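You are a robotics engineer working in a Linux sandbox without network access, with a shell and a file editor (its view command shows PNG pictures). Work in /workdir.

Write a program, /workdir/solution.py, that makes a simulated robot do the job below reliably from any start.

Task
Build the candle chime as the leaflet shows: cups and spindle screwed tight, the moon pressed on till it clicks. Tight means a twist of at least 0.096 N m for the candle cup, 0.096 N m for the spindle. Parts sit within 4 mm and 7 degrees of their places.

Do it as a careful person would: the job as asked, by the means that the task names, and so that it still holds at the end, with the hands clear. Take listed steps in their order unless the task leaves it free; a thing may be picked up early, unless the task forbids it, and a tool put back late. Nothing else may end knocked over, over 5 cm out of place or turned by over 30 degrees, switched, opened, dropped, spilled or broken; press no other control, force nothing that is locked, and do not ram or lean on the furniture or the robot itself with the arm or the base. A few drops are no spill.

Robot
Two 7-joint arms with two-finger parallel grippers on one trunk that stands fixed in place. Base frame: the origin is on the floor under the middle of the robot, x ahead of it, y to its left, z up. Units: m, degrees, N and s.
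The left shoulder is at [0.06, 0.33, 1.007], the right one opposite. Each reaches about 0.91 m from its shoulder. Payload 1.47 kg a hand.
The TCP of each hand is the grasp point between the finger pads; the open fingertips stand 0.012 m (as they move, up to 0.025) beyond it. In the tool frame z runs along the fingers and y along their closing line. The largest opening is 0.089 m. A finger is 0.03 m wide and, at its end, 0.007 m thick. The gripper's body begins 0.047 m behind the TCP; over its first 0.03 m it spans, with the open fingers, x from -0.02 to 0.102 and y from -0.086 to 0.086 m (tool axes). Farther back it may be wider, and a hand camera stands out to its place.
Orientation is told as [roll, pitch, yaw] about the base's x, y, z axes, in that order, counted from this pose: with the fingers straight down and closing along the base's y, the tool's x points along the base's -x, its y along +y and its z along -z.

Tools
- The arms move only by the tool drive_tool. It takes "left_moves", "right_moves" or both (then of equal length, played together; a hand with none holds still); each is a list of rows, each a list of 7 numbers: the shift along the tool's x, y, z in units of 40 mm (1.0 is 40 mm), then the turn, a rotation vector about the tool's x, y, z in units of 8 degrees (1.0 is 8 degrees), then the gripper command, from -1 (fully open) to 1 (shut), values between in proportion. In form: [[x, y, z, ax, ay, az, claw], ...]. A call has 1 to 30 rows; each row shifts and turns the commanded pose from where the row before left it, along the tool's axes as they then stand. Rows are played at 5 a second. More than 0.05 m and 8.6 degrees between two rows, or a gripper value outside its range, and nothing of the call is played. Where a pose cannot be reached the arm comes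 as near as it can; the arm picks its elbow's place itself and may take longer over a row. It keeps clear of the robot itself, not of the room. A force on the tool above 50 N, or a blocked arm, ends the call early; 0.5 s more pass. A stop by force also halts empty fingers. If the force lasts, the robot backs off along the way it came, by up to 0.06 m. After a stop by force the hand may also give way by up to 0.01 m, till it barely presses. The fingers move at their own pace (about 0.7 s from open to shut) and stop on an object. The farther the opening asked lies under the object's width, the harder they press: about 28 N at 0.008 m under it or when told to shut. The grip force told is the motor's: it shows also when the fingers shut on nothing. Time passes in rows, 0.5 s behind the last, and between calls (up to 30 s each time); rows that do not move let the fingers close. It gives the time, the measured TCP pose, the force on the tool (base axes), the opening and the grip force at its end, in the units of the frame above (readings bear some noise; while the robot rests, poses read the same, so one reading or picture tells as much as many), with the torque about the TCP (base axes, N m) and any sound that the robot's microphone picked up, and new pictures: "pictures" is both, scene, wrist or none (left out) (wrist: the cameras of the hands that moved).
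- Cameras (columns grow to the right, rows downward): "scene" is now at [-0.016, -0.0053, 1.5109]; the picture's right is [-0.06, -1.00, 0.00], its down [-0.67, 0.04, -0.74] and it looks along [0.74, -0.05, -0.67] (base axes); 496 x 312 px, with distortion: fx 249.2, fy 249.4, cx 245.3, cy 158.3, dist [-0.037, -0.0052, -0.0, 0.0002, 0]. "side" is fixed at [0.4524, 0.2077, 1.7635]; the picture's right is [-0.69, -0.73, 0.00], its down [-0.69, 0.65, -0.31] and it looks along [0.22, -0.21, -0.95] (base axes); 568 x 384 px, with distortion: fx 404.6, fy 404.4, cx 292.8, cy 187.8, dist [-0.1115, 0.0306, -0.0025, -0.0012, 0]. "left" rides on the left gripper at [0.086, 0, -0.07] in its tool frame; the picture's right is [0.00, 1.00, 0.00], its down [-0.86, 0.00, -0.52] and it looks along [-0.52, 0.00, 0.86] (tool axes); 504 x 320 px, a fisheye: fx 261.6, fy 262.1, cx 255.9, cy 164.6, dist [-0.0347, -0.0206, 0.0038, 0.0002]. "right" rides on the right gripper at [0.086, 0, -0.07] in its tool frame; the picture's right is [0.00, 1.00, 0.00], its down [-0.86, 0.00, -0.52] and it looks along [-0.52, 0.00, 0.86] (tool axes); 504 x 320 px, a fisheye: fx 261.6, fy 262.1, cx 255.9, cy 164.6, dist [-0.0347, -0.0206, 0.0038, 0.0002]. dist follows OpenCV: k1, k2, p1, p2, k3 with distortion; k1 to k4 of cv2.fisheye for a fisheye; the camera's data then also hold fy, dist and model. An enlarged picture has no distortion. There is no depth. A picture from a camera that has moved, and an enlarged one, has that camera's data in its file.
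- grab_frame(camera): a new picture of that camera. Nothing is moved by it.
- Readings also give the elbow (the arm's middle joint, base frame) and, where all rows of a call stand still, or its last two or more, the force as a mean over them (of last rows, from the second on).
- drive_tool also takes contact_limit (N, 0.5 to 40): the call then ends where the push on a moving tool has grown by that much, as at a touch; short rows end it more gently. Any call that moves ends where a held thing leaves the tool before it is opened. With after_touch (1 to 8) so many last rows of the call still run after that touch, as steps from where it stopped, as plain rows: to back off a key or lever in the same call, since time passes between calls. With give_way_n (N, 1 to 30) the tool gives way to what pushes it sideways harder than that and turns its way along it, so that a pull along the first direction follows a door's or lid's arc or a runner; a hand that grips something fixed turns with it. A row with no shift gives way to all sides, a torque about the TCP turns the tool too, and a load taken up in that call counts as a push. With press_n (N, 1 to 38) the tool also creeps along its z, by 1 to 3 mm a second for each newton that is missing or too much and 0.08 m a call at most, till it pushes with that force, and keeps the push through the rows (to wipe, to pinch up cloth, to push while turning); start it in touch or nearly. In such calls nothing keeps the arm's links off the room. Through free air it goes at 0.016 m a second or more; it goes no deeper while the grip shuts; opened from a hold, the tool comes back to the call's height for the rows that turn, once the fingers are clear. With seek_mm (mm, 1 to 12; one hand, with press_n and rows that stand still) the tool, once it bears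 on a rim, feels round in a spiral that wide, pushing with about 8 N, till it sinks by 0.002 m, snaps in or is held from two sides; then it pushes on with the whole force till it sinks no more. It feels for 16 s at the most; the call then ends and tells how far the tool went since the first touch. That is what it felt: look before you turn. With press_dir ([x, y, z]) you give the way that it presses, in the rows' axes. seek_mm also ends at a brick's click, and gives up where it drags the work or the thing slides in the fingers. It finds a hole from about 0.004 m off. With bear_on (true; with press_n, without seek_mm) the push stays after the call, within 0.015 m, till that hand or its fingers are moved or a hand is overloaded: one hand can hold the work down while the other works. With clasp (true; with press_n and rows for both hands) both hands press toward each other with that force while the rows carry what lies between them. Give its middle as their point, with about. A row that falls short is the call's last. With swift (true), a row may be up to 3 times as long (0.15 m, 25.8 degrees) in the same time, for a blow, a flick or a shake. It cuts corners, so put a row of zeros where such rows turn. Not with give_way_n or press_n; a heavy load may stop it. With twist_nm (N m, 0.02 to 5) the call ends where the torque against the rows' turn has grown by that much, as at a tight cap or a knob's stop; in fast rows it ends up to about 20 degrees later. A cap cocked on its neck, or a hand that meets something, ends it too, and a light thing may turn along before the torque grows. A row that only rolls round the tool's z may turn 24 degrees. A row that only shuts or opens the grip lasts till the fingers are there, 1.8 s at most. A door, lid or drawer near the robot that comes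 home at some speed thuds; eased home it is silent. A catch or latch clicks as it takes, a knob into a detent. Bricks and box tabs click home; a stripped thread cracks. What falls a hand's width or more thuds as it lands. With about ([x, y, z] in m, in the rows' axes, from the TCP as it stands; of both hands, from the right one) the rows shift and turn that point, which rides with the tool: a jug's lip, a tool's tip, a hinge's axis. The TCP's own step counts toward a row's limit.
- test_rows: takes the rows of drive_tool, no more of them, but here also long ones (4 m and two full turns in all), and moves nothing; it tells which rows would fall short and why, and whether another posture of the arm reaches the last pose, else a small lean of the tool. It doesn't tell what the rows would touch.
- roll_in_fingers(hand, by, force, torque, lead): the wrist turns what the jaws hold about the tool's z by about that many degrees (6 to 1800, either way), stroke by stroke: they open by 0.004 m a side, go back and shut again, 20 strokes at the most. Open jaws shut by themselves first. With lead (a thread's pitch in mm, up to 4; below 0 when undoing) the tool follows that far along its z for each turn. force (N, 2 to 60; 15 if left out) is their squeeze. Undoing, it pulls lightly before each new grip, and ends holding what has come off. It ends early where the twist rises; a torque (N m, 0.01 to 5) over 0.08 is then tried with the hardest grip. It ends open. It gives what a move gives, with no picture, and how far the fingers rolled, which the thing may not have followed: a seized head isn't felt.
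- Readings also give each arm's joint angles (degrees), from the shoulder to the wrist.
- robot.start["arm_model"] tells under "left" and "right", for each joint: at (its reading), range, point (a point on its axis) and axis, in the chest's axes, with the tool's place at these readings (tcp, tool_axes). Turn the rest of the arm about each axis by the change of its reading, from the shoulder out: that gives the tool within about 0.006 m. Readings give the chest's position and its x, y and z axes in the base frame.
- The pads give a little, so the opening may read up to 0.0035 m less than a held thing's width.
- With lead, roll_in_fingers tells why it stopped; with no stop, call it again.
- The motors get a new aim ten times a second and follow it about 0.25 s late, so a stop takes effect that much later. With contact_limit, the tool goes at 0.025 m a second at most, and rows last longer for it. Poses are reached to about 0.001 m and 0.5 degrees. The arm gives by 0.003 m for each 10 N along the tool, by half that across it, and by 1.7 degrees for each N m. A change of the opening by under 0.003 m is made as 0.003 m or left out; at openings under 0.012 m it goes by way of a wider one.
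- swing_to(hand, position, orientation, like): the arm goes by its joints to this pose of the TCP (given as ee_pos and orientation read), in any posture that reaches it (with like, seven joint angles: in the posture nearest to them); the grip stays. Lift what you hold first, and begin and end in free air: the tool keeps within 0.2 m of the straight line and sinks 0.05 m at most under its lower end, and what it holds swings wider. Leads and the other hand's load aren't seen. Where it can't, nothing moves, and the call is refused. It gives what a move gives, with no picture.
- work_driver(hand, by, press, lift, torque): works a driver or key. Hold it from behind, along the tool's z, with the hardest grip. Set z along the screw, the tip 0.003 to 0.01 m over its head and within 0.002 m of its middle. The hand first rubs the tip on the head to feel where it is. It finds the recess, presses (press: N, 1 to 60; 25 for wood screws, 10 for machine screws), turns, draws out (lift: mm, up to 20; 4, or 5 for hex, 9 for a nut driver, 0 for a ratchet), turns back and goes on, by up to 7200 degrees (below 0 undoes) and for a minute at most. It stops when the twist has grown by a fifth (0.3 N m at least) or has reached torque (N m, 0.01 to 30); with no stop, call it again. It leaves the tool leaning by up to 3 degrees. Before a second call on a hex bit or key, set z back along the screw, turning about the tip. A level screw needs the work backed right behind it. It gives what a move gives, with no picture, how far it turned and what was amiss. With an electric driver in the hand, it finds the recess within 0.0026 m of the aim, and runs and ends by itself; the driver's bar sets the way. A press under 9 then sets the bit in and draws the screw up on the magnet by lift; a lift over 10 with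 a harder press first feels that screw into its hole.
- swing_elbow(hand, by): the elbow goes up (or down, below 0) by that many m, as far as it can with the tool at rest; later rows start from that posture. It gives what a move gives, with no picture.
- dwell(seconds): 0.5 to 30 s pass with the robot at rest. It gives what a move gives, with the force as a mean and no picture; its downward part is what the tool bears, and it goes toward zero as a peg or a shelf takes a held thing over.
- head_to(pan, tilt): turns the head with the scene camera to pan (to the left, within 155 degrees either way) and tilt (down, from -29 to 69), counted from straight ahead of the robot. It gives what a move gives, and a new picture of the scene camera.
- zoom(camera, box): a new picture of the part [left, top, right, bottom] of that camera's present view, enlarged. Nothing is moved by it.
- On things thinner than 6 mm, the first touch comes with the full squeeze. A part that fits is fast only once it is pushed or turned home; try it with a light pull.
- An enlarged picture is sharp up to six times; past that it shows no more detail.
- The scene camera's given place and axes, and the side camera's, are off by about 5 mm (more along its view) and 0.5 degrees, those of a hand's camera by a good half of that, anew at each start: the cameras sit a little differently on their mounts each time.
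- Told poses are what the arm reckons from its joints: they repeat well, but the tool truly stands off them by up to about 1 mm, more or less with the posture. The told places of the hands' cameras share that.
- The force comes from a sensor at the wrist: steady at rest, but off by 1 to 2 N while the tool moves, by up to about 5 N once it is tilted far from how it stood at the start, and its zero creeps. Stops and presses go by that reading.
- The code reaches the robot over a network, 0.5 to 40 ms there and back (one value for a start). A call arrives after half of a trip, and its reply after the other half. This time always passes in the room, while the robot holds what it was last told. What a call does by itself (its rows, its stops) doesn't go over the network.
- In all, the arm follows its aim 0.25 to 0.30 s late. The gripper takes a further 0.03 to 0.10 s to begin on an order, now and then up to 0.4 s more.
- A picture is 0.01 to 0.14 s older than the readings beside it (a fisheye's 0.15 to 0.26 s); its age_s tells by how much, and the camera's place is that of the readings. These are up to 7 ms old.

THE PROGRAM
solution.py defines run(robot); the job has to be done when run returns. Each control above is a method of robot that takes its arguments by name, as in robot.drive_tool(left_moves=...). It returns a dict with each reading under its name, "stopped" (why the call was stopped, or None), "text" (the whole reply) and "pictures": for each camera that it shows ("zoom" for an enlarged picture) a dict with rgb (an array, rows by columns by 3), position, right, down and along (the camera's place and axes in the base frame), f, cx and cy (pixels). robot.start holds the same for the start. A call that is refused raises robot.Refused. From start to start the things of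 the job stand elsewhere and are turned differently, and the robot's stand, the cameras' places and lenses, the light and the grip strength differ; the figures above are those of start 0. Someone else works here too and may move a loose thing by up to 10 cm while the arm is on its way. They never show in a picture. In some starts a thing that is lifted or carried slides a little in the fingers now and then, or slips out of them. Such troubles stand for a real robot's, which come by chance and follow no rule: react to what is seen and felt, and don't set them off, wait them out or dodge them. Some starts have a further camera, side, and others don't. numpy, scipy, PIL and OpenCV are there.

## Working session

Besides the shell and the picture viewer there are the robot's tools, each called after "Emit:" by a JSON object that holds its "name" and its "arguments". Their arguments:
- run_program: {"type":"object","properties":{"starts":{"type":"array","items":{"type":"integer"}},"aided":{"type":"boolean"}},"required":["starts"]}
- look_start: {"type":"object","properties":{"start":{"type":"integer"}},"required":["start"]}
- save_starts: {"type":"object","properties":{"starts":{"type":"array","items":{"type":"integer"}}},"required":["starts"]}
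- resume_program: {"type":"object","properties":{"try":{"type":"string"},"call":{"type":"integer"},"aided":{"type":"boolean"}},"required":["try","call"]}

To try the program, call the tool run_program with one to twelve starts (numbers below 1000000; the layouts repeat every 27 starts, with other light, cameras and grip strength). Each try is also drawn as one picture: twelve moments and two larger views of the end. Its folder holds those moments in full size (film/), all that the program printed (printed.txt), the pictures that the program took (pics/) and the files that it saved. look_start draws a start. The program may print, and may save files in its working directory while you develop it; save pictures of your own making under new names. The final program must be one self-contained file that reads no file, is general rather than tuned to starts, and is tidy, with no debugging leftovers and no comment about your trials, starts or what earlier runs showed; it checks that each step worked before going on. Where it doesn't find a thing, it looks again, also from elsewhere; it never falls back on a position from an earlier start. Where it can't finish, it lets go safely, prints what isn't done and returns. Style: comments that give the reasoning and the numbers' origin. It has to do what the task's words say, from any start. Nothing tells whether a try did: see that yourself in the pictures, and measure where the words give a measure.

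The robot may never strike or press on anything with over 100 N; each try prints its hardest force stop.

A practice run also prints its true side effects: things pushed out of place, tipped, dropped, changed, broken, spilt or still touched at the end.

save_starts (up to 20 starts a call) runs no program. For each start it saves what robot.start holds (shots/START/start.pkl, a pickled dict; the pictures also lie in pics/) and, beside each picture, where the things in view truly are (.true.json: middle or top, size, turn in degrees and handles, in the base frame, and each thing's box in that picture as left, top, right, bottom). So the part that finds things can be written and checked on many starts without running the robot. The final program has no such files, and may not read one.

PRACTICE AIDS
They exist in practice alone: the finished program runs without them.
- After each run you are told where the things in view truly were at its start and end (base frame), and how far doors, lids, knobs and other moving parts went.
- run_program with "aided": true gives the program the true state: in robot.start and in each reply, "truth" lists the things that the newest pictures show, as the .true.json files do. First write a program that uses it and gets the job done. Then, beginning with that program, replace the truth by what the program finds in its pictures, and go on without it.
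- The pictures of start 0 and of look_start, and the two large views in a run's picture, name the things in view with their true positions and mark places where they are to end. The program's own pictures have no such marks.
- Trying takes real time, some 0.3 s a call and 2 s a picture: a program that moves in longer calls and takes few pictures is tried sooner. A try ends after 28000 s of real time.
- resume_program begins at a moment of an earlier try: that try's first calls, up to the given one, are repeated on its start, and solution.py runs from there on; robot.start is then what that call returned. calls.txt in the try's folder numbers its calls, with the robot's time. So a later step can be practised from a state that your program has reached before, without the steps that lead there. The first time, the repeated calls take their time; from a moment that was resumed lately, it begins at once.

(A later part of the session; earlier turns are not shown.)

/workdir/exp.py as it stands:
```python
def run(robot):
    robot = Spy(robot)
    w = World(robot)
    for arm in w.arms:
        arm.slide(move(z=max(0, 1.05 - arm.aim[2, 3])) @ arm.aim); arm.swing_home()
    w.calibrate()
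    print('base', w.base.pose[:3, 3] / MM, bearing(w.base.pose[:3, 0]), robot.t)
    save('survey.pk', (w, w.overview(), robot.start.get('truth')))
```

View /workdir/pics/m.png

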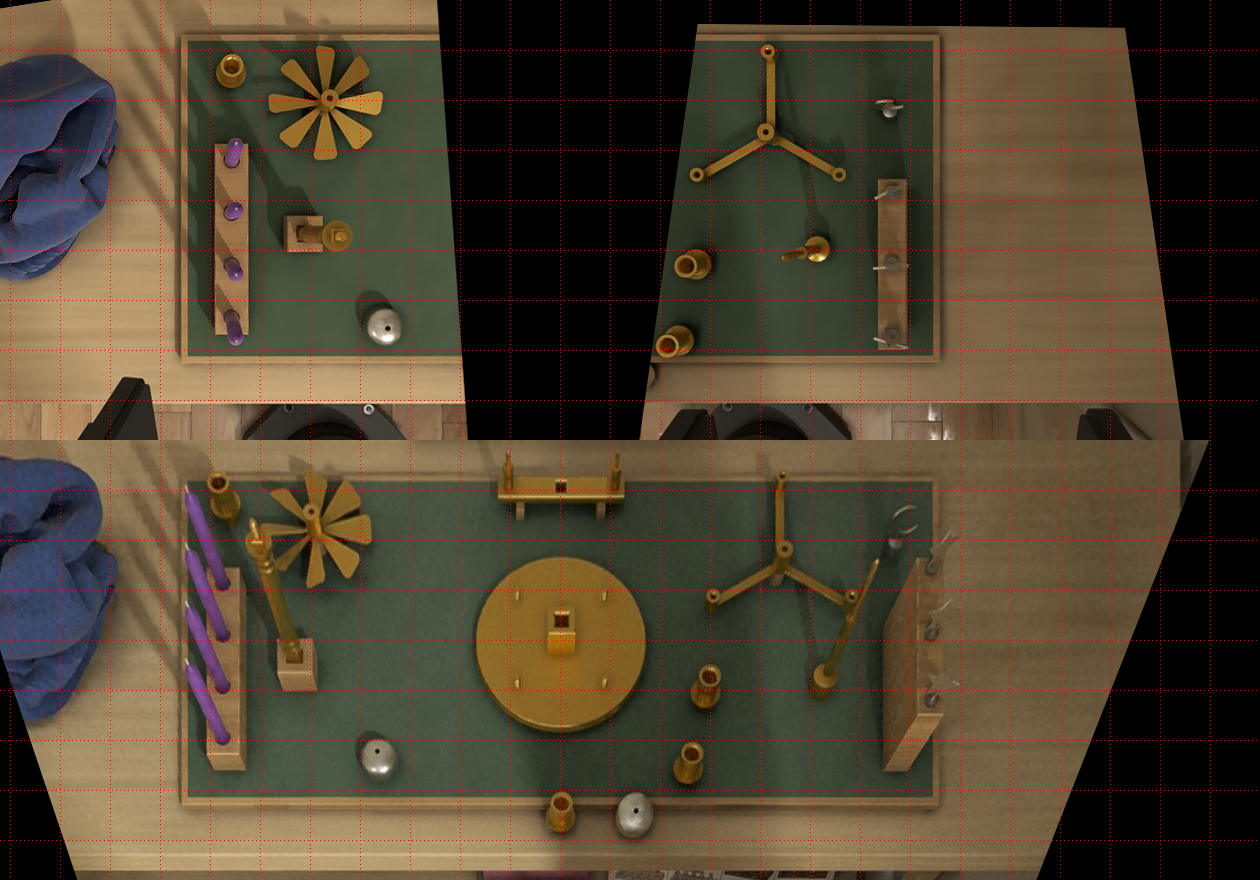

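```bash
cd /workdir; ls; wc -l src/*.py dev.py exp.py; cat build.sh; cat src/a_geometry.py
```

```text
build.sh
dev.py
dimfit.py
ex.py
exp.py
geo.py
lib0.py
lib1.py
m180.py
models.py
mont.py
pics
prog.py
runs
shots
showtruth.py
solution.py
src
start0
t1.py
t2.py
t3.py
t4.py
t5.py
v1.py
v2.py
v3.py
v4.pk
v4.py
v5.py
v6.py
v7.py
v8.py
  229 src/a_geometry.py
  131 src/b_kit.py
  286 src/c_vision.py
  239 src/d_arm.py
  168 src/e_world.py
   62 dev.py
    8 exp.py
 1123 total
#!/bin/bash
# build.sh [experiment file]: prog.py = the program + harness; solution.py = that + the experiment, or the program alone
cd /workdir; cat src/[a-z]_*.py dev.py > prog.py
if [ -n "$1" ]; then cat prog.py "$1" > solution.py; else cat src/[a-z]_*.py > solution.py; fi
"""Builds the candle chime of the leaflet with two arms.

The program knows the kit's shapes but no places. It finds every part by
matching its outline to the cameras' pictures, searches a grip that is free
both where the part lies and where it goes, and measures part and seat together
with both hand cameras just before each joint is made. Joints are made under a
force limit and checked afterwards.

Lengths are in m (shapes in mm), angles in degrees unless said otherwise. Poses
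are 4 x 4 matrices in the robot's base frame; most functions take stacks of them.
"""
import itertools
from dataclasses import dataclass, field

import cv2
import numpy as np
from scipy.sparse.csgraph import dijkstra
from scipy.spatial import cKDTree
from scipy.spatial.transform import Rotation

MM = 0.001
DEG = np.pi / 180
UP = np.array([0.0, 0.0, 1.0])
RANDOM = np.random.default_rng(0)


class Trouble(Exception):
    """A step did not work; the message says what was seen or felt."""


# ------------------------------------------------------------------ geometry

def pose(position=(0, 0, 0), rotation=np.eye(3)):
    position = np.asarray(position, float)
    T = np.zeros(np.broadcast_shapes(position.shape[:-1], rotation.shape[:-2]) + (4, 4))
    T[..., :3, :3], T[..., :3, 3], T[..., 3, 3] = rotation, position, 1
    return T


def vector(x=0, y=0, z=0):
    return np.stack(np.broadcast_arrays(x, y, z), -1).astype(float)


def spin(rotvec):
    """Rotation matrices of rotation vectors (radians)."""
    return Rotation.from_rotvec(rotvec.reshape(-1, 3)).as_matrix().reshape(rotvec.shape + (3,))


def turn(x=0, y=0, z=0):
    """The pose that turns about the fixed x, y and z axes, in that order."""
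    return pose(rotation=spin(vector(z=z) * DEG) @ spin(vector(y=y) * DEG) @ spin(vector(x=x) * DEG))


def move(x=0, y=0, z=0):
    return pose(vector(x, y, z))


def shift(x):
    """The pose of a correction: a translation and a rotation vector."""
    return pose(x[..., :3], spin(x[..., 3:]))


def inverse(T):
    R = np.swapaxes(T[..., :3, :3], -1, -2)
    return pose(-(R @ T[..., :3, 3:])[..., 0], R)


def apply(T, points):
    return points @ np.swapaxes(T[..., :3, :3], -1, -2) + T[..., None, :3, 3]


def dot(a, b):
    return (a * b).sum(-1)


def length(v):
    return np.sqrt(dot(v, v))


def unit(v):
    return v / (length(v)[..., None] + 1e-12)


def angle(a, b):
    return np.arccos(np.clip(dot(unit(a), unit(b)), -1, 1)) / DEG


def angle_about(axis, a, b):
    """The signed angle from a to b, both at right angles to the axis."""
    return np.arctan2(dot(np.cross(a, b), axis), dot(a, b)) / DEG


def bearing(v):
    return np.arctan2(v[..., 1], v[..., 0]) / DEG


def wrap(degrees, period=360):
    return (degrees + period / 2) % period - period / 2


def rotvec(T):
    return Rotation.from_matrix(T[..., :3, :3]).as_rotvec()


def apart(A, B):
    """Distance and angle between poses."""
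    cosine = ((A[..., :3, :3] * B[..., :3, :3]).sum((-1, -2)) - 1) / 2
    return length(A[..., :3, 3] - B[..., :3, 3]), np.arccos(np.clip(cosine, -1, 1)) / DEG


def line(A, B, step, degrees=8.0):
    """Evenly spaced poses from just after A to B."""
    distance, twist = apart(A, B)
    count = max(1, int(np.ceil(max(distance / step, twist / degrees) - 1e-6)))
    t = np.arange(1, count + 1)[:, None] / count
    return pose(A[:3, 3] + t * (B[:3, 3] - A[:3, 3]), A[:3, :3] @ spin(t * rotvec(inverse(A) @ B)))


def thinned(points, cell):
    """One of the points in each cube; the cubes' size may differ from point to point."""
    cell = np.broadcast_to(cell, len(points))
    index = np.floor(points / cell[:, None]).astype(np.int64) @ [1, 1 << 14, 1 << 28]
    return points[np.unique(index + ((cell * 1e4).astype(np.int64) << 44), return_index=True)[1]]


def grid(*axes):
    return np.stack(np.meshgrid(*axes, indexing="ij"), -1).reshape(-1, len(axes))


def around(middle, half):
    """The middles of the faces of a box."""
    return middle + np.vstack([np.eye(3), -np.eye(3)]) * half


def search(cost, low, high, first=1500, batch=250, rounds=8, keep=25, seeds=()):
    """Minimises cost(rows of parameters, bar) in a box by a small evolution strategy.

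    The costs here have many valleys and hard walls, so it starts from random
    samples and then varies the best, at step sizes from coarse to fine. A cost
    need not be worked out exactly once it is known to lie above the bar.
    Gives the best parameters and their cost.
    """
    low, high = np.array(low, float), np.array(high, float)
    best = np.vstack([RANDOM.uniform(low, high, (first, len(low))), *seeds])
    costs = cost(best, np.inf)
    for _ in range(rounds):
        order = np.argsort(costs)[:keep]
        best, costs = best[order], costs[order]
        size = 10 ** RANDOM.uniform(-2.3, -0.5, (batch, 1)) * (RANDOM.random((batch, len(low))) < 0.6)
        parents = best[(RANDOM.random(batch) ** 2 * len(best)).astype(int)]
        trial = np.clip(parents + size * (high - low) * RANDOM.normal(size=size.shape), low, high)
        best, costs = np.vstack([best, trial]), np.r_[costs, cost(trial, costs[-1])]
    return best[costs.argmin()], costs.min()


# -------------------------------------------------------------------- shapes
# A solid is a "loft": a stack of closed rings with equally many corners, in mm.

def lathe(profile, at=(0, 0), sides=36):
    """A round solid from its (radius, height) profile."""
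    a = np.arange(sides) * 2 * np.pi / sides
    return np.array([vector(at[0] + r * np.cos(a), at[1] + r * np.sin(a), z) for r, z in profile])


def prism(profile, at=(0, 0)):
    """A solid with rectangular rings from its (half length, half width, height) profile."""
    corners = np.array([(1, 1), (-1, 1), (-1, -1), (1, -1)])
    return np.array([vector(*(at + corners * (x, y)).T, z) for x, y, z in profile])


def square(profile):
    return prism([(half, half, z) for half, z in profile])


def box(x, y, bottom, top, at=(0, 0)):
    return prism([(0, 0, bottom), (x, y, bottom), (x, y, top), (0, 0, top)], at)


def plate(outline, thickness, middle):
    """A flat solid in the x-z plane whose whole outline is seen from its middle."""
    x, z = np.transpose(outline)
    return np.array([vector(middle[0] + k * (x - middle[0]), side * thickness / 2, middle[1] + k * (z - middle[1]))
                     for k, side in ((0, -1), (1, -1), (1, 1), (0, 1))])


def turned(loft, **angles):
    return loft @ turn(**angles)[:3, :3].T


class Mesh:
    """Solids as triangles (for hiding), edges (for outlines) and a skin of points (for clearance)."""

    def __init__(self, *lofts):
        self.lofts = lofts
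        triangles, edges, skin = [], [], []
        for loft in lofts:
            rings = loft * MM
            ahead = np.roll(rings, -1, 1)
            a, b, c, d = rings[:-1], ahead[:-1], ahead[1:], rings[1:]
            normal = np.cross(c - a, d - b)
            if dot(normal, a + b + c + d - 4 * rings.mean((0, 1))).sum() < 0:
                normal, b, d = -normal, d, b
            normal = unit(normal)
            triangles += [np.stack(corners, 2).reshape(-1, 3, 3) for corners in ((a, b, c), (a, c, d))]
            edges.append(np.stack([rings[1:-1], ahead[1:-1], normal[:-1], normal[1:]], 2).reshape(-1, 4, 3))
            edges.append(np.stack([rings[:-1], rings[1:], np.roll(normal, 1, 1), normal], 2).reshape(-1, 4, 3))
            for p, q, r, s in np.stack([a, b, c, d], 2).reshape(-1, 4, 3):
                u, v = (np.linspace(0, 1, 2 + int(max(length(e), length(f)) / (1.5 * MM)))[:, None]
                        for e, f in ((q - p, r - s), (s - p, r - q)))
                skin.append(((1 - v[:, None]) * (p + u * (q - p)) + v[:, None] * (s + u * (r - s))).reshape(-1, 3))
        triangles = np.concatenate(triangles)
        self.triangles = triangles[length(np.cross(*np.diff(triangles, axis=1).swapaxes(0, 1))) > 1e-12]
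        self.skin = thinned(np.concatenate(skin), 2 * MM)
        self.middle = (self.skin.min(0) + self.skin.max(0)) / 2
        self.radius = length(self.skin - self.middle).max()

        # Every edge between two differently facing faces is cut into pieces of 1 mm at most.
        start, end, left, right = np.concatenate(edges).swapaxes(0, 1)
        pieces = np.ceil(length(end - start) / MM - 1e-6).astype(int) * (dot(left, right) < 0.9999)
        i = np.repeat(np.arange(len(pieces)), pieces)
        self.along = (end - start)[i] / pieces[i, None]
        self.points = start[i] + self.along * (np.arange(len(i)) - (np.cumsum(pieces) - pieces)[i] + 0.5)[:, None]
        self.left, self.right = left[i], right[i]
        self.sharp = dot(self.left, self.right) < np.cos(30 * DEG)

    def edges_from(self, eye):
        """The pieces that show as lines from the eye: the silhouette and sharp edges in front."""
        left, right = dot(self.left, eye - self.points) > 0, dot(self.right, eye - self.points) > 0
        return np.flatnonzero((left != right) | (self.sharp & left))
```

```bash
cd /workdir; cat src/b_kit.py
```

```text
# ------------------------------------------------------------------- the kit
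# Sizes are in mm, measured on close pictures of the parts. A part's frame has
# its origin in the middle of its underside and z up, as it sits in the chime.

@dataclass(frozen=True)
class Grip:
    """A stretch of a part, along z, that the pads may close on (mm)."""
    low: float
    high: float
    width: float
    at: float = 0           # its place along the part's x
    across: float = None    # flat faces: the bearing of the closing line
    twists: bool = False    # wide enough to tighten the thread by


@dataclass(eq=False)
class Kind:
    name: str
    colour: str
    mesh: Mesh
    period: float = 0       # it looks the same after this turn about z; 0 if round
    grips: tuple = ()
    depth: float = 0        # mm from first meeting its seat to sitting home
    short: float = 0        # mm of that which a thread or a catch holds back
    play: tuple = ()        # of the joint: mm sideways, degrees of tilt, degrees of spin
    lies: tuple = ()        # other ways to rest on a table: (spin, tilt) pairs
    holder: Mesh = None     # what it first stands on or in, in the part's frame
    raised: float = 0       # mm that this holder keeps it over the mat
    sunk: float = 0         # mm that it must rise to be out of this holder


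def base_mesh():
    rounded = [(82 + 2 * np.cos(a), 6 + 2 * np.sin(a)) for a in np.linspace(0, np.pi / 2, 5)]
    studs = [lathe([(2.6, 8), (2.6, 15), (2, 16), (0, 16)], at, 18) for at in STUDS]
    socket = square([(13, 8), (13, 29), (12, 30), (7.85, 30), (6.35, 28.5), (6.35, 8), (0, 8)])
    return Mesh(lathe([(0, 0), (83, 0), (84, 1), *rounded, (0, 8)], sides=120), socket, *studs)


def column_mesh():
    rings = [corner for z in (30, 36, 101.5, 107.5) for corner in ((7.5, z - 2), (8.2, z), (7.5, z + 2))]
    return Mesh(square([(0, 0), (6, 0), (6, 24), (0, 24)]),
                lathe([(0, 24), (7.5, 24), *rings, (7.5, 113.6), (11, 116.6), (11, 119.6), (0, 119.6)]),
                square([(5, 119.6), (5, 122.7), (4, 124), (0, 124)]),
                lathe([(2.8, 124), (2.8, 133.8), (2.2, 135), (0, 135)], sides=18))


def bar_mesh():
    posts = [lathe([(5, 4.5), (5, 22), (1.9, 22), (1.9, 31.6), (0.6, 34), (0, 34)], (x, 0), 24) for x in (-52, 52)]
    return Mesh(prism([(5.3, 5.3, 0), (62, 10, 0), (62, 10, 4.5), (5.3, 5.3, 4.5), (5.3, 5.3, 0)]), *posts)


def carrier_mesh():
    eye = lathe([(2.2, 0), (6.5, 0), (6.5, 10), (3.3, 10), (2.2, 8.8), (2.2, 0)], (78, 0), 24)
    spokes = [turned(solid, z=a) for a in EYES for solid in (eye, box(32.5, 4, 0, 2, (39.5, 0)))]
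    return Mesh(lathe([(2.65, 0), (8, 0), (8, 16), (2.65, 16), (2.65, 0)]), *spokes)


def striker_mesh():
    a, r = np.arange(10) * 36 * DEG, np.tile([15, 7.3], 5)
    return Mesh(lathe([(0, 0), (1.75, 0), (1.75, 63), (6, 63), (6, 66), (1.75, 66), (1.75, 75), (0, 75)], sides=24),
                plate(np.c_[r * np.sin(a), 80.6 + r * np.cos(a)], 2, (0, 80.6)))


def vane_mesh():
    blade = plate([(7, -2.1), (50, -11.1), (54, -7.9), (54, 7.9), (50, 11.1), (7, 2.1)], 1, (30, 0))
    blades = [turned(turned(blade, x=112) + (0, 0, 5.5), z=a) for a in range(0, 360, 45)]
    return Mesh(lathe([(2.65, 0), (8, 0), (8, 21), (2.65, 21), (2.65, 0)]), *blades)


def moon_mesh():
    # The crescent is a disc less a smaller one; its opening faces 30 degrees over +x.
    back, hollow = (np.exp(1j * DEG * np.linspace(30 + horn, 390 - horn, 25)) for horn in (42, 60))
    back, hollow = 28j + 14 * back, 28j + 4.8 * np.exp(30j * DEG) + 10.15 * hollow
    crescent = np.stack([vector(rim.real, y, rim.imag)
                         for rim, y in ((back, -1.15), (back, 1.15), (hollow, 1.15), (hollow, -1.15))], 1)
    return Mesh(lathe([(0, 10), (2.5, 10), (2.5, 1), (3.4, 0), (7, 0), (7, 12.1), (2, 15), (0, 15)]), crescent)


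STUDS = np.array([(1, 1), (1, -1), (-1, 1), (-1, -1)]) * 60 / np.sqrt(2)
EYES = (90, 210, 330)
PEG = Mesh(lathe([(0, -12), (7, -12), (7, 0), (0, 0)]))

BASE = Kind("base", "brass", base_mesh(), period=90)
CUP = Kind("cup", "brass",
           Mesh(lathe([(0, 9), (2.7, 9), (2.7, 1), (3.7, 0), (9.5, 0), (9.5, 9.5), (14.5, 11.5), (14.5, 13),
                       (10.55, 13), (10.55, 31), (7.9, 31), (6.65, 29.6), (6.65, 13), (0, 13)])),
           grips=(Grip(14, 31, 21, twists=True),), depth=8, short=3, play=(0.2, 0.5, 0),
           lies=((0, 102.5), (0, 180)))
COLUMN = Kind("column", "brass", column_mesh(), period=90,
              grips=(Grip(40, 98, 15),), depth=22, play=(0.2, 0.6, 1.5), lies=((0, 87.6),),
              holder=Mesh(square([(0, -2), (17, -2), (17, 17), (7, 17), (7, 0), (0, 0)])), raised=2, sunk=17)
BAR = Kind("bell bar", "brass", bar_mesh(), period=180,
           grips=(Grip(0, 4.5, 20, across=90), Grip(5.5, 22, 10, at=52), Grip(5.5, 22, 10, at=-52)),
           depth=15.4, play=(0.3, 0.5, 2), lies=((0, 90), (0, 163)),
           holder=Mesh(*[box(4, 15, -10, 0, (x, 0)) for x in (-40, 40)]), raised=10)
SPINDLE = Kind("spindle", "brass",
               Mesh(lathe([(0, 12), (2.9, 12), (2.9, 1), (3.9, 0), (12, 0), (12, 15), (4.85, 19), (4.85, 72),
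                           (2.43, 72), (2.43, 119.6), (0.8, 122), (0, 122)])),
               grips=(Grip(0, 15, 24, twists=True), Grip(21, 72, 9.7)), depth=10.9, short=3,
               play=(0.2, 0.3, 0), lies=((0, 95.2),))
CANDLE = Kind("candle", "wax",
              Mesh(lathe([(0, 0), (6.15, 0), (6.15, 88), (2, 95), (0.5, 95), (0.5, 100), (0, 100)])),
              grips=(Grip(0, 88, 12.3),), depth=18, play=(0.4, 2, 0), lies=((0, 90),), raised=2, sunk=17)
BELL = Kind("bell", "silver",
            Mesh(lathe([(0, 15), (8, 14.5), (16, 8), (16.5, 0), (17.8, 0), (17.8, 5.85), (17.36, 10.1),
                        (14.6, 13.5), (8.26, 16.4), (2.5, 16.9), (2.5, 15.2), (0, 15.2)])),
            grips=(Grip(0, 9, 35.5),), depth=12, play=(0.5, 2, 0), lies=((0, 180),))
CARRIER = Kind("star carrier", "brass", carrier_mesh(), period=120,
               grips=(Grip(2, 16, 16),), depth=50, play=(0.2, 0.8, 10), lies=((0, 180),),
               holder=PEG, raised=12, sunk=16)
STRIKER = Kind("striker", "silver", striker_mesh(), period=180,
               grips=(Grip(76, 92, 2, across=90), Grip(0, 62, 3.5)), depth=63, play=(0.4, 1.5, 10),
               lies=((0, 86),), raised=4, sunk=63)
VANE = Kind("vane wheel", "brass", vane_mesh(), period=45,
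            grips=(Grip(7, 21, 16),), depth=34, play=(0.2, 0.8, 10), lies=((0, 165),),
            holder=PEG, raised=12, sunk=21)
MOON = Kind("moon", "silver", moon_mesh(), period=360,
            grips=(Grip(0, 12, 14), Grip(17, 42, 2.3, across=90)), depth=10, short=4, play=(0.2, 1, 10), lies=((15, 95.7), (165, 95.7)))

# Candles and strikers first stand in rows in wooden stands: kind and place along the stand.
RACK = Kind("candle rack", "wood", Mesh(box(91, 16, 0, 19)), period=180)
BLOCK = Kind("striker block", "wood", Mesh(prism([(0, 0, 0), (72, 12, 0), (72, 12, 66), (71, 11, 67), (0, 0, 67)])),
             period=180)
SLOTS = {RACK: (CANDLE, (-75, -25, 25, 75)), BLOCK: (STRIKER, (-60, 0, 60))}

# The kit lies on a board with a green mat; the tray's origin is in the middle of the mat's top.
MAT_HEIGHT, TRAY_HALF = 9 * MM, np.array([164, 379]) * MM
TRAY = Kind("tray", "mat", Mesh(prism([(164, 379, -9), (164, 379, -1), (158, 373, -1), (158, 373, 0), (156, 371, 0)])))
PLATE = (84 * MM, 8 * MM)   # the base plate's radius and height
```

```bash
cd /workdir; cat src/c_vision.py
```

```text
# -------------------------------------------------------------------- vision

# Steps in colour are taken as a share of the brightness, so that an edge is as strong in the shade as in the light.
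DARK = 25           # added to all levels, or the grain in black would count as edges
FAINT_EDGE = 0.04   # the share per pixel at which an edge counts half: four times the grain


class Link:
    """A rigid transform: its nominal value and a correction that pictures can find."""

    def __init__(self, nominal):
        self.nominal, self.correction = nominal, np.zeros(6)

    @property
    def pose(self):
        return self.nominal @ shift(self.correction)

    def accept(self):
        """Takes the corrected value as the nominal one."""
        self.nominal, self.correction = self.pose, np.zeros(6)


def leeway(mm=0, degrees=0):
    """How uncertain a link is along and about its three axes."""
    return np.r_[np.broadcast_to(mm, 3) * MM, np.broadcast_to(degrees, 3) * DEG]


class Chain:
    """Something placed by links in series, which it may share with other things."""

    def pose_with(self, changes):
        T = np.eye(4)
        for link in self.links:
            T = T @ link.nominal @ shift(link.correction + changes.get(link, 0))
        return T

    @property
    def pose(self):
        return self.pose_with({})

    def twists(self, link):
        """How the link's six corrections move the world: columns of (velocity at the origin, rotation)."""
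        T = np.eye(4)
        for each in self.links[:self.links.index(link)]:
            T = T @ each.pose
        R, pivot = (T @ link.nominal)[:3, :3], (T @ link.pose)[:3, 3]
        return np.block([[R, np.cross(pivot, R.T).T], [np.zeros((3, 3)), R]])


class Thing(Chain):
    def __init__(self, kind, links, mesh=None):
        self.kind, self.links, self.mesh = kind, links, mesh or kind.mesh
        self.housed = False     # still in or on its holder

    @property
    def middle(self):
        return apply(self.pose, self.mesh.middle[None])[0]

    @property
    def skin(self):
        return apply(self.pose, self.mesh.skin)

    @property
    def triangles(self):
        return apply(self.pose, self.mesh.triangles)


def camera_pose(picture):
    axes = np.c_[picture["right"], picture["down"], picture["along"]]
    return pose(picture["position"], Rotation.from_matrix(axes).as_matrix())


def sample(image, pixels):
    """The image's values at the pixels; zero outside it."""
    flat = pixels.reshape(-1, pixels.shape[-2], 2).astype(np.float32)
    values = [cv2.remap(image, flat[i:i + 30000], None, cv2.INTER_LINEAR) for i in range(0, len(flat), 30000)]
    return np.concatenate(values).reshape(pixels.shape[:-1] + image.shape[2:])


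class View(Chain):
    """An enlarged (so undistorted) picture. Its links: where the hand or head stood, then those of the camera."""

    def __init__(self, picture, links, screens):
        self.links = links
        self.rgb, self.f, self.centre = picture["rgb"], picture["f"], np.array([picture["cx"], picture["cy"]])
        self.screens = screens  # triangles of the robot's hands
        self.image = cv2.GaussianBlur(self.rgb.astype(np.float32) + DARK, (0, 0), 1.0)
        self.fields = {}
        self.update()

    def update(self):
        T = self.pose
        self.eye, self.axes = T[:3, 3], T[:3, :3]

    def pixels(self, points):
        q = (points - self.eye) @ self.axes
        return q[..., :2] / np.maximum(q[..., 2:], MM) * self.f + self.centre

    def rays(self, pixels):
        return np.c_[(pixels - self.centre) / self.f, np.ones(len(pixels))] @ self.axes.T

    def shows(self, pixels, border=3):
        return ((pixels > border) & (pixels < np.array(self.rgb.shape[1::-1]) - 1 - border)).all(-1)

    def hidden(self, points, triangles):
        """Which points lie behind a triangle, by more than the 0.6 mm that a surface hides its own outline."""
        rays, corners = unit(points - self.eye), triangles - self.eye
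        normals = np.cross(corners[:, 1] - corners[:, 0], corners[:, 2] - corners[:, 0])
        offsets = dot(normals, corners[:, 0])
        seen, spots = self.pixels(triangles), self.pixels(points)
        use = (offsets < 0) & (seen.max(1) >= spots.min(0)).all(1) & (seen.min(1) <= spots.max(0)).all(1)
        corners, normals, offsets = corners[use], normals[use], offsets[use]
        within = np.ones((len(rays), len(corners)), bool)
        for k in range(3):
            within &= rays @ unit(np.cross(corners[:, k], corners[:, k - 1])).T > -1e-7
        i, j = np.nonzero(within)
        slope = np.minimum(dot(rays[i], normals[j]), -1e-15)
        behind = length(points[i] - self.eye) - offsets[j] / slope
        covered = (behind > 0.6 * MM) & (behind * -slope > 0.05 * MM * length(normals[j]))
        return np.isin(np.arange(len(rays)), i[covered])

    def outline(self, mesh, T, screens, most):
        """Indices of edge pieces that this view should show, evenly spread over the picture."""
        i = mesh.edges_from(apply(inverse(T), self.eye[None])[0])
        points = apply(T, mesh.points[i])
        pixels = self.pixels(points)
        run = np.cumsum(length(self.pixels(points + mesh.along[i] @ T[:3, :3].T) - pixels) * self.shows(pixels))
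        if len(run) == 0 or run[-1] < 10:
            return i[:0]
        k = np.unique(np.searchsorted(run, np.arange(1, run[-1], max(2, run[-1] / most))))
        return i[k] if screens is None else i[k[~self.hidden(points[k], screens)]]

    def screens_of(self, things):
        return np.concatenate([self.screens, *(thing.triangles for thing in things)])

    def field(self, blur):
        """The picture's edges, spread by the blur, with the direction as a doubled angle."""
        if blur not in self.fields:
            dx, dy = (cv2.Sobel(self.image, cv2.CV_32F, *d, scale=1 / 8) / self.image for d in ((1, 0), (0, 1)))
            doubled = ((dx + 1j * dy) ** 2).sum(2)
            strength, across = np.abs(doubled), np.exp(0.5j * np.angle(doubled))
            here, step = np.indices(strength.shape)[::-1].transpose(1, 2, 0), np.dstack([across.real, across.imag])
            ridge = (strength >= sample(strength, here + step)) & (strength > sample(strength, here - step))
            edges = ridge * doubled / (strength + FAINT_EDGE ** 2)
            self.fields[blur] = cv2.GaussianBlur(np.dstack([edges.real, edges.imag]), (0, 0), blur) * blur * 2.5
        return self.fields[blur]

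    def agreement(self, mesh, pieces, T, blur):
        """Per piece, how well the picture has an edge there that runs its way: 1 at best, 0 on clutter."""
        pixels = self.pixels(apply(T, mesh.points[pieces]))
        x, y = np.moveaxis(unit(self.pixels(apply(T, (mesh.points + mesh.along)[pieces])) - pixels), -1, 0)
        found = sample(self.field(blur), pixels)
        return np.clip((y * y - x * x) * found[..., 0] - 2 * x * y * found[..., 1], -0.3, 1)

    def edges_across(self, pixels, normals, reach):
        """Along each normal: the places of the steps in colour, and their strengths from 0 to 1."""
        k = np.arange(-reach - 2, reach + 3)
        path, along = pixels[:, None] + normals[:, None] * k[:, None], normals[:, None] @ [[0, -1], [1, 0]]
        colour = sum(sample(self.image, path + side * along) for side in (-2, 0, 2)) / 3
        # A step and its two neighbours are divided by the same brightness, lest the peak slide to the dark side.
        change, level = (colour[:, 2:] - colour[:, :-2]) / 2, np.maximum(colour[:, 2:-2], DARK)
        before, at, after = (length(step / level) for step in (change[:, :-2], change[:, 1:-1], change[:, 2:]))
        peak = (at > before) & (at >= after) & self.shows(path[:, 2:-2], 4)
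        places = k[2:-2] + peak * (before - after) / np.minimum(2 * (before - 2 * at + after), -1e-9)
        return places, peak * at ** 2 / (at ** 2 + FAINT_EDGE ** 2)


class Camera(Chain):
    def __init__(self, robot, name, stand):
        self.robot, self.name, self.lens = robot, name, robot.start["pictures"][name]
        # The error of the mount comes first, so that it turns about the TCP.
        self.mount = Link(np.eye(4))
        self.links = [self.mount, Link(inverse(stand) @ camera_pose(self.lens))]

    def shoot(self, stand, points, screens):
        """An enlarged picture that takes in the points. The lens's distortion is small enough for a margin to cover."""
        q = apply(inverse(stand.pose @ self.pose), points)
        off_axis = np.minimum(angle(q, UP), 80) * DEG
        radius = self.lens["f"] * (off_axis if self.lens.get("model") == "fisheye" else np.tan(off_axis))
        pixels = unit(q[:, :2]) * radius[:, None] + (self.lens["cx"], self.lens["cy"])
        size = np.array(self.lens["rgb"].shape[1::-1])
        # A box under a sixth of the picture shows no more detail.
        half = np.clip(np.ptp(pixels, axis=0) / 2 + 5, size / 12, size / 2)
        middle = np.clip((pixels.min(0) + pixels.max(0)) / 2, half, size - half)
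        reply = self.robot.zoom(camera=self.name, box=np.rint(np.r_[middle - half, middle + half]).astype(int).tolist())
        return View(reply["pictures"]["zoom"], [stand, *self.links], screens)


def scan(thing, views, ranges, around=()):
    """Searches the links, within their ranges, for where the thing's outline meets the most edges.

    Gives the blur used, in pixels: the result is good to about that.
    """
    links, span = list(ranges), np.concatenate(list(ranges.values()))
    outlines = [(view, view.outline(thing.mesh, thing.pose, view.screens_of([thing, *around]), 150)) for view in views]
    outlines = [(view, pieces) for view, pieces in outlines if len(pieces)]
    if not outlines:
        return 1
    # About eight blurs to the range, so that the first random samples can't all miss the peak.
    reach = max(span.reshape(-1, 6)[:, :3].max(), span.reshape(-1, 6)[:, 3:].max() * thing.mesh.radius)
    blurs = [int(np.clip(reach * view.f / length(thing.middle - view.eye) / 8, 2, 8)) for view, _ in outlines]

    def cost(rows, _):
        T = thing.pose_with(dict(zip(links, np.split(rows * span, len(links), axis=1))))
        scores = [view.agreement(thing.mesh, pieces, T, blur) for (view, pieces), blur in zip(outlines, blurs)]
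        return 0.02 * dot(rows, rows * (span > 0)) - np.hstack(scores).mean(1)

    best, _ = search(cost, -np.ones(len(span)), np.ones(len(span)), seeds=[np.zeros(len(span))])
    for link, change in zip(links, np.split(best * span, len(links))):
        link.correction = link.correction + change
    return max(blurs)


def scan_spin(thing, views, span, around=()):
    """Tries the thing at steps of spin about its own z. Each needs its own outline, unlike small shifts."""
    link, step = thing.links[-1], min(5, 1.5 * MM / thing.mesh.radius / DEG * 2)
    start, spins, scores = link.pose, np.arange(-span, span + step / 2, step), []
    for degrees in spins:
        link.nominal, link.correction = start @ turn(z=degrees), np.zeros(6)
        found = [view.agreement(thing.mesh, view.outline(thing.mesh, thing.pose, view.screens_of([thing, *around]), 400),
                                thing.pose, 3) for view in views if view.shows(view.pixels(thing.middle), -200)]
        scores.append(np.concatenate([[0], *found]).mean())
    link.nominal = start @ turn(z=spins[np.argmax(scores)])


def adjust(things, views, leeways, width=4, around=()):
    """Corrects the links named in leeways so that the things' outlines lie on the pictures' edges.

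    Each outline point is drawn to the edges across it, the nearer the more; the
    width of that pull shrinks from the given one to a pixel, so that shadows and
    reflections close by drop out. A leeway is a standard deviation about the
    link's nominal value. Gives, for each thing, the share of its outline that
    then lies on an edge, and the number of outline points.
    """
    links, sigma = list(leeways), np.concatenate(list(leeways.values()))
    while True:
        rows, places, strengths, owners = [], [], [], []
        for view in views:
            screens = view.screens_of([*things, *around])
            for number, thing in enumerate(things):
                T = thing.pose
                pieces = view.outline(thing.mesh, T, screens, 500)
                if not len(pieces):
                    continue
                points = apply(T, thing.mesh.points[pieces])
                pixels = view.pixels(points)
                normals = unit(view.pixels(points + thing.mesh.along[pieces] @ T[:3, :3].T) - pixels) @ [[0, 1], [-1, 0]]
                # Pixels along the normal for each metre that the point moves, then for each twist.
                pull = np.c_[normals * view.f, -dot(normals, pixels - view.centre)] @ view.axes.T
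                pull /= ((points - view.eye) @ view.axes[:, 2])[:, None]
                pull = np.c_[pull, np.cross(points, pull)]
                rows.append(np.hstack([pull @ thing.twists(link) if link in thing.links else
                                       -pull @ view.twists(link) if link in view.links else 0 * pull for link in links]))
                place, strength = view.edges_across(pixels, normals, int(2.5 * width) + 2)
                places.append(place), strengths.append(strength), owners.append(np.full(len(pieces), number))
        if not rows:
            return [(0, 0)] * len(things)
        J, places, strengths, owners = np.vstack(rows) * sigma, *map(np.concatenate, (places, strengths, owners))
        before = np.concatenate([link.correction for link in links]) / np.where(sigma > 0, sigma, np.inf)
        change = np.zeros(len(sigma))
        for w in np.repeat(np.maximum([width, 0.7 * width, 0.5 * width], 0.8), 3):
            miss = places - (J @ change)[:, None]
            weight = strengths * np.exp(-0.5 * (miss / w) ** 2)
            weight /= (weight.sum(1, keepdims=True) + 0.15) * (2 * w) ** 2
            change += np.linalg.solve((J.T * weight.sum(1)) @ J + np.eye(len(sigma)),
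                                      J.T @ dot(weight, miss) - before - change)
        for link, step in zip(links, np.split(change * sigma, len(links))):
            link.correction = link.correction + step
        for view in views:
            view.update()
        if width <= 1.5:
            met = (strengths * np.exp(-0.5 * ((places - (J @ change)[:, None]) / 1.5) ** 2)).max(1)
            return [(met[owners == n].sum() / max(1, (owners == n).sum()), (owners == n).sum()) for n in range(len(things))]
        width = max(1.5, width / 2)


def locate(thing, views, span, around=()):
    """Finds the thing within a span of its last link, keeps what it found, and gives the share of outline seen."""
    link = thing.links[-1]
    blur = scan(thing, views, {link: span}, around)
    link.accept()
    share, _ = adjust([thing], views, {link: span / 2}, 1.5 * blur, around)[0]
    link.accept()
    return share
```

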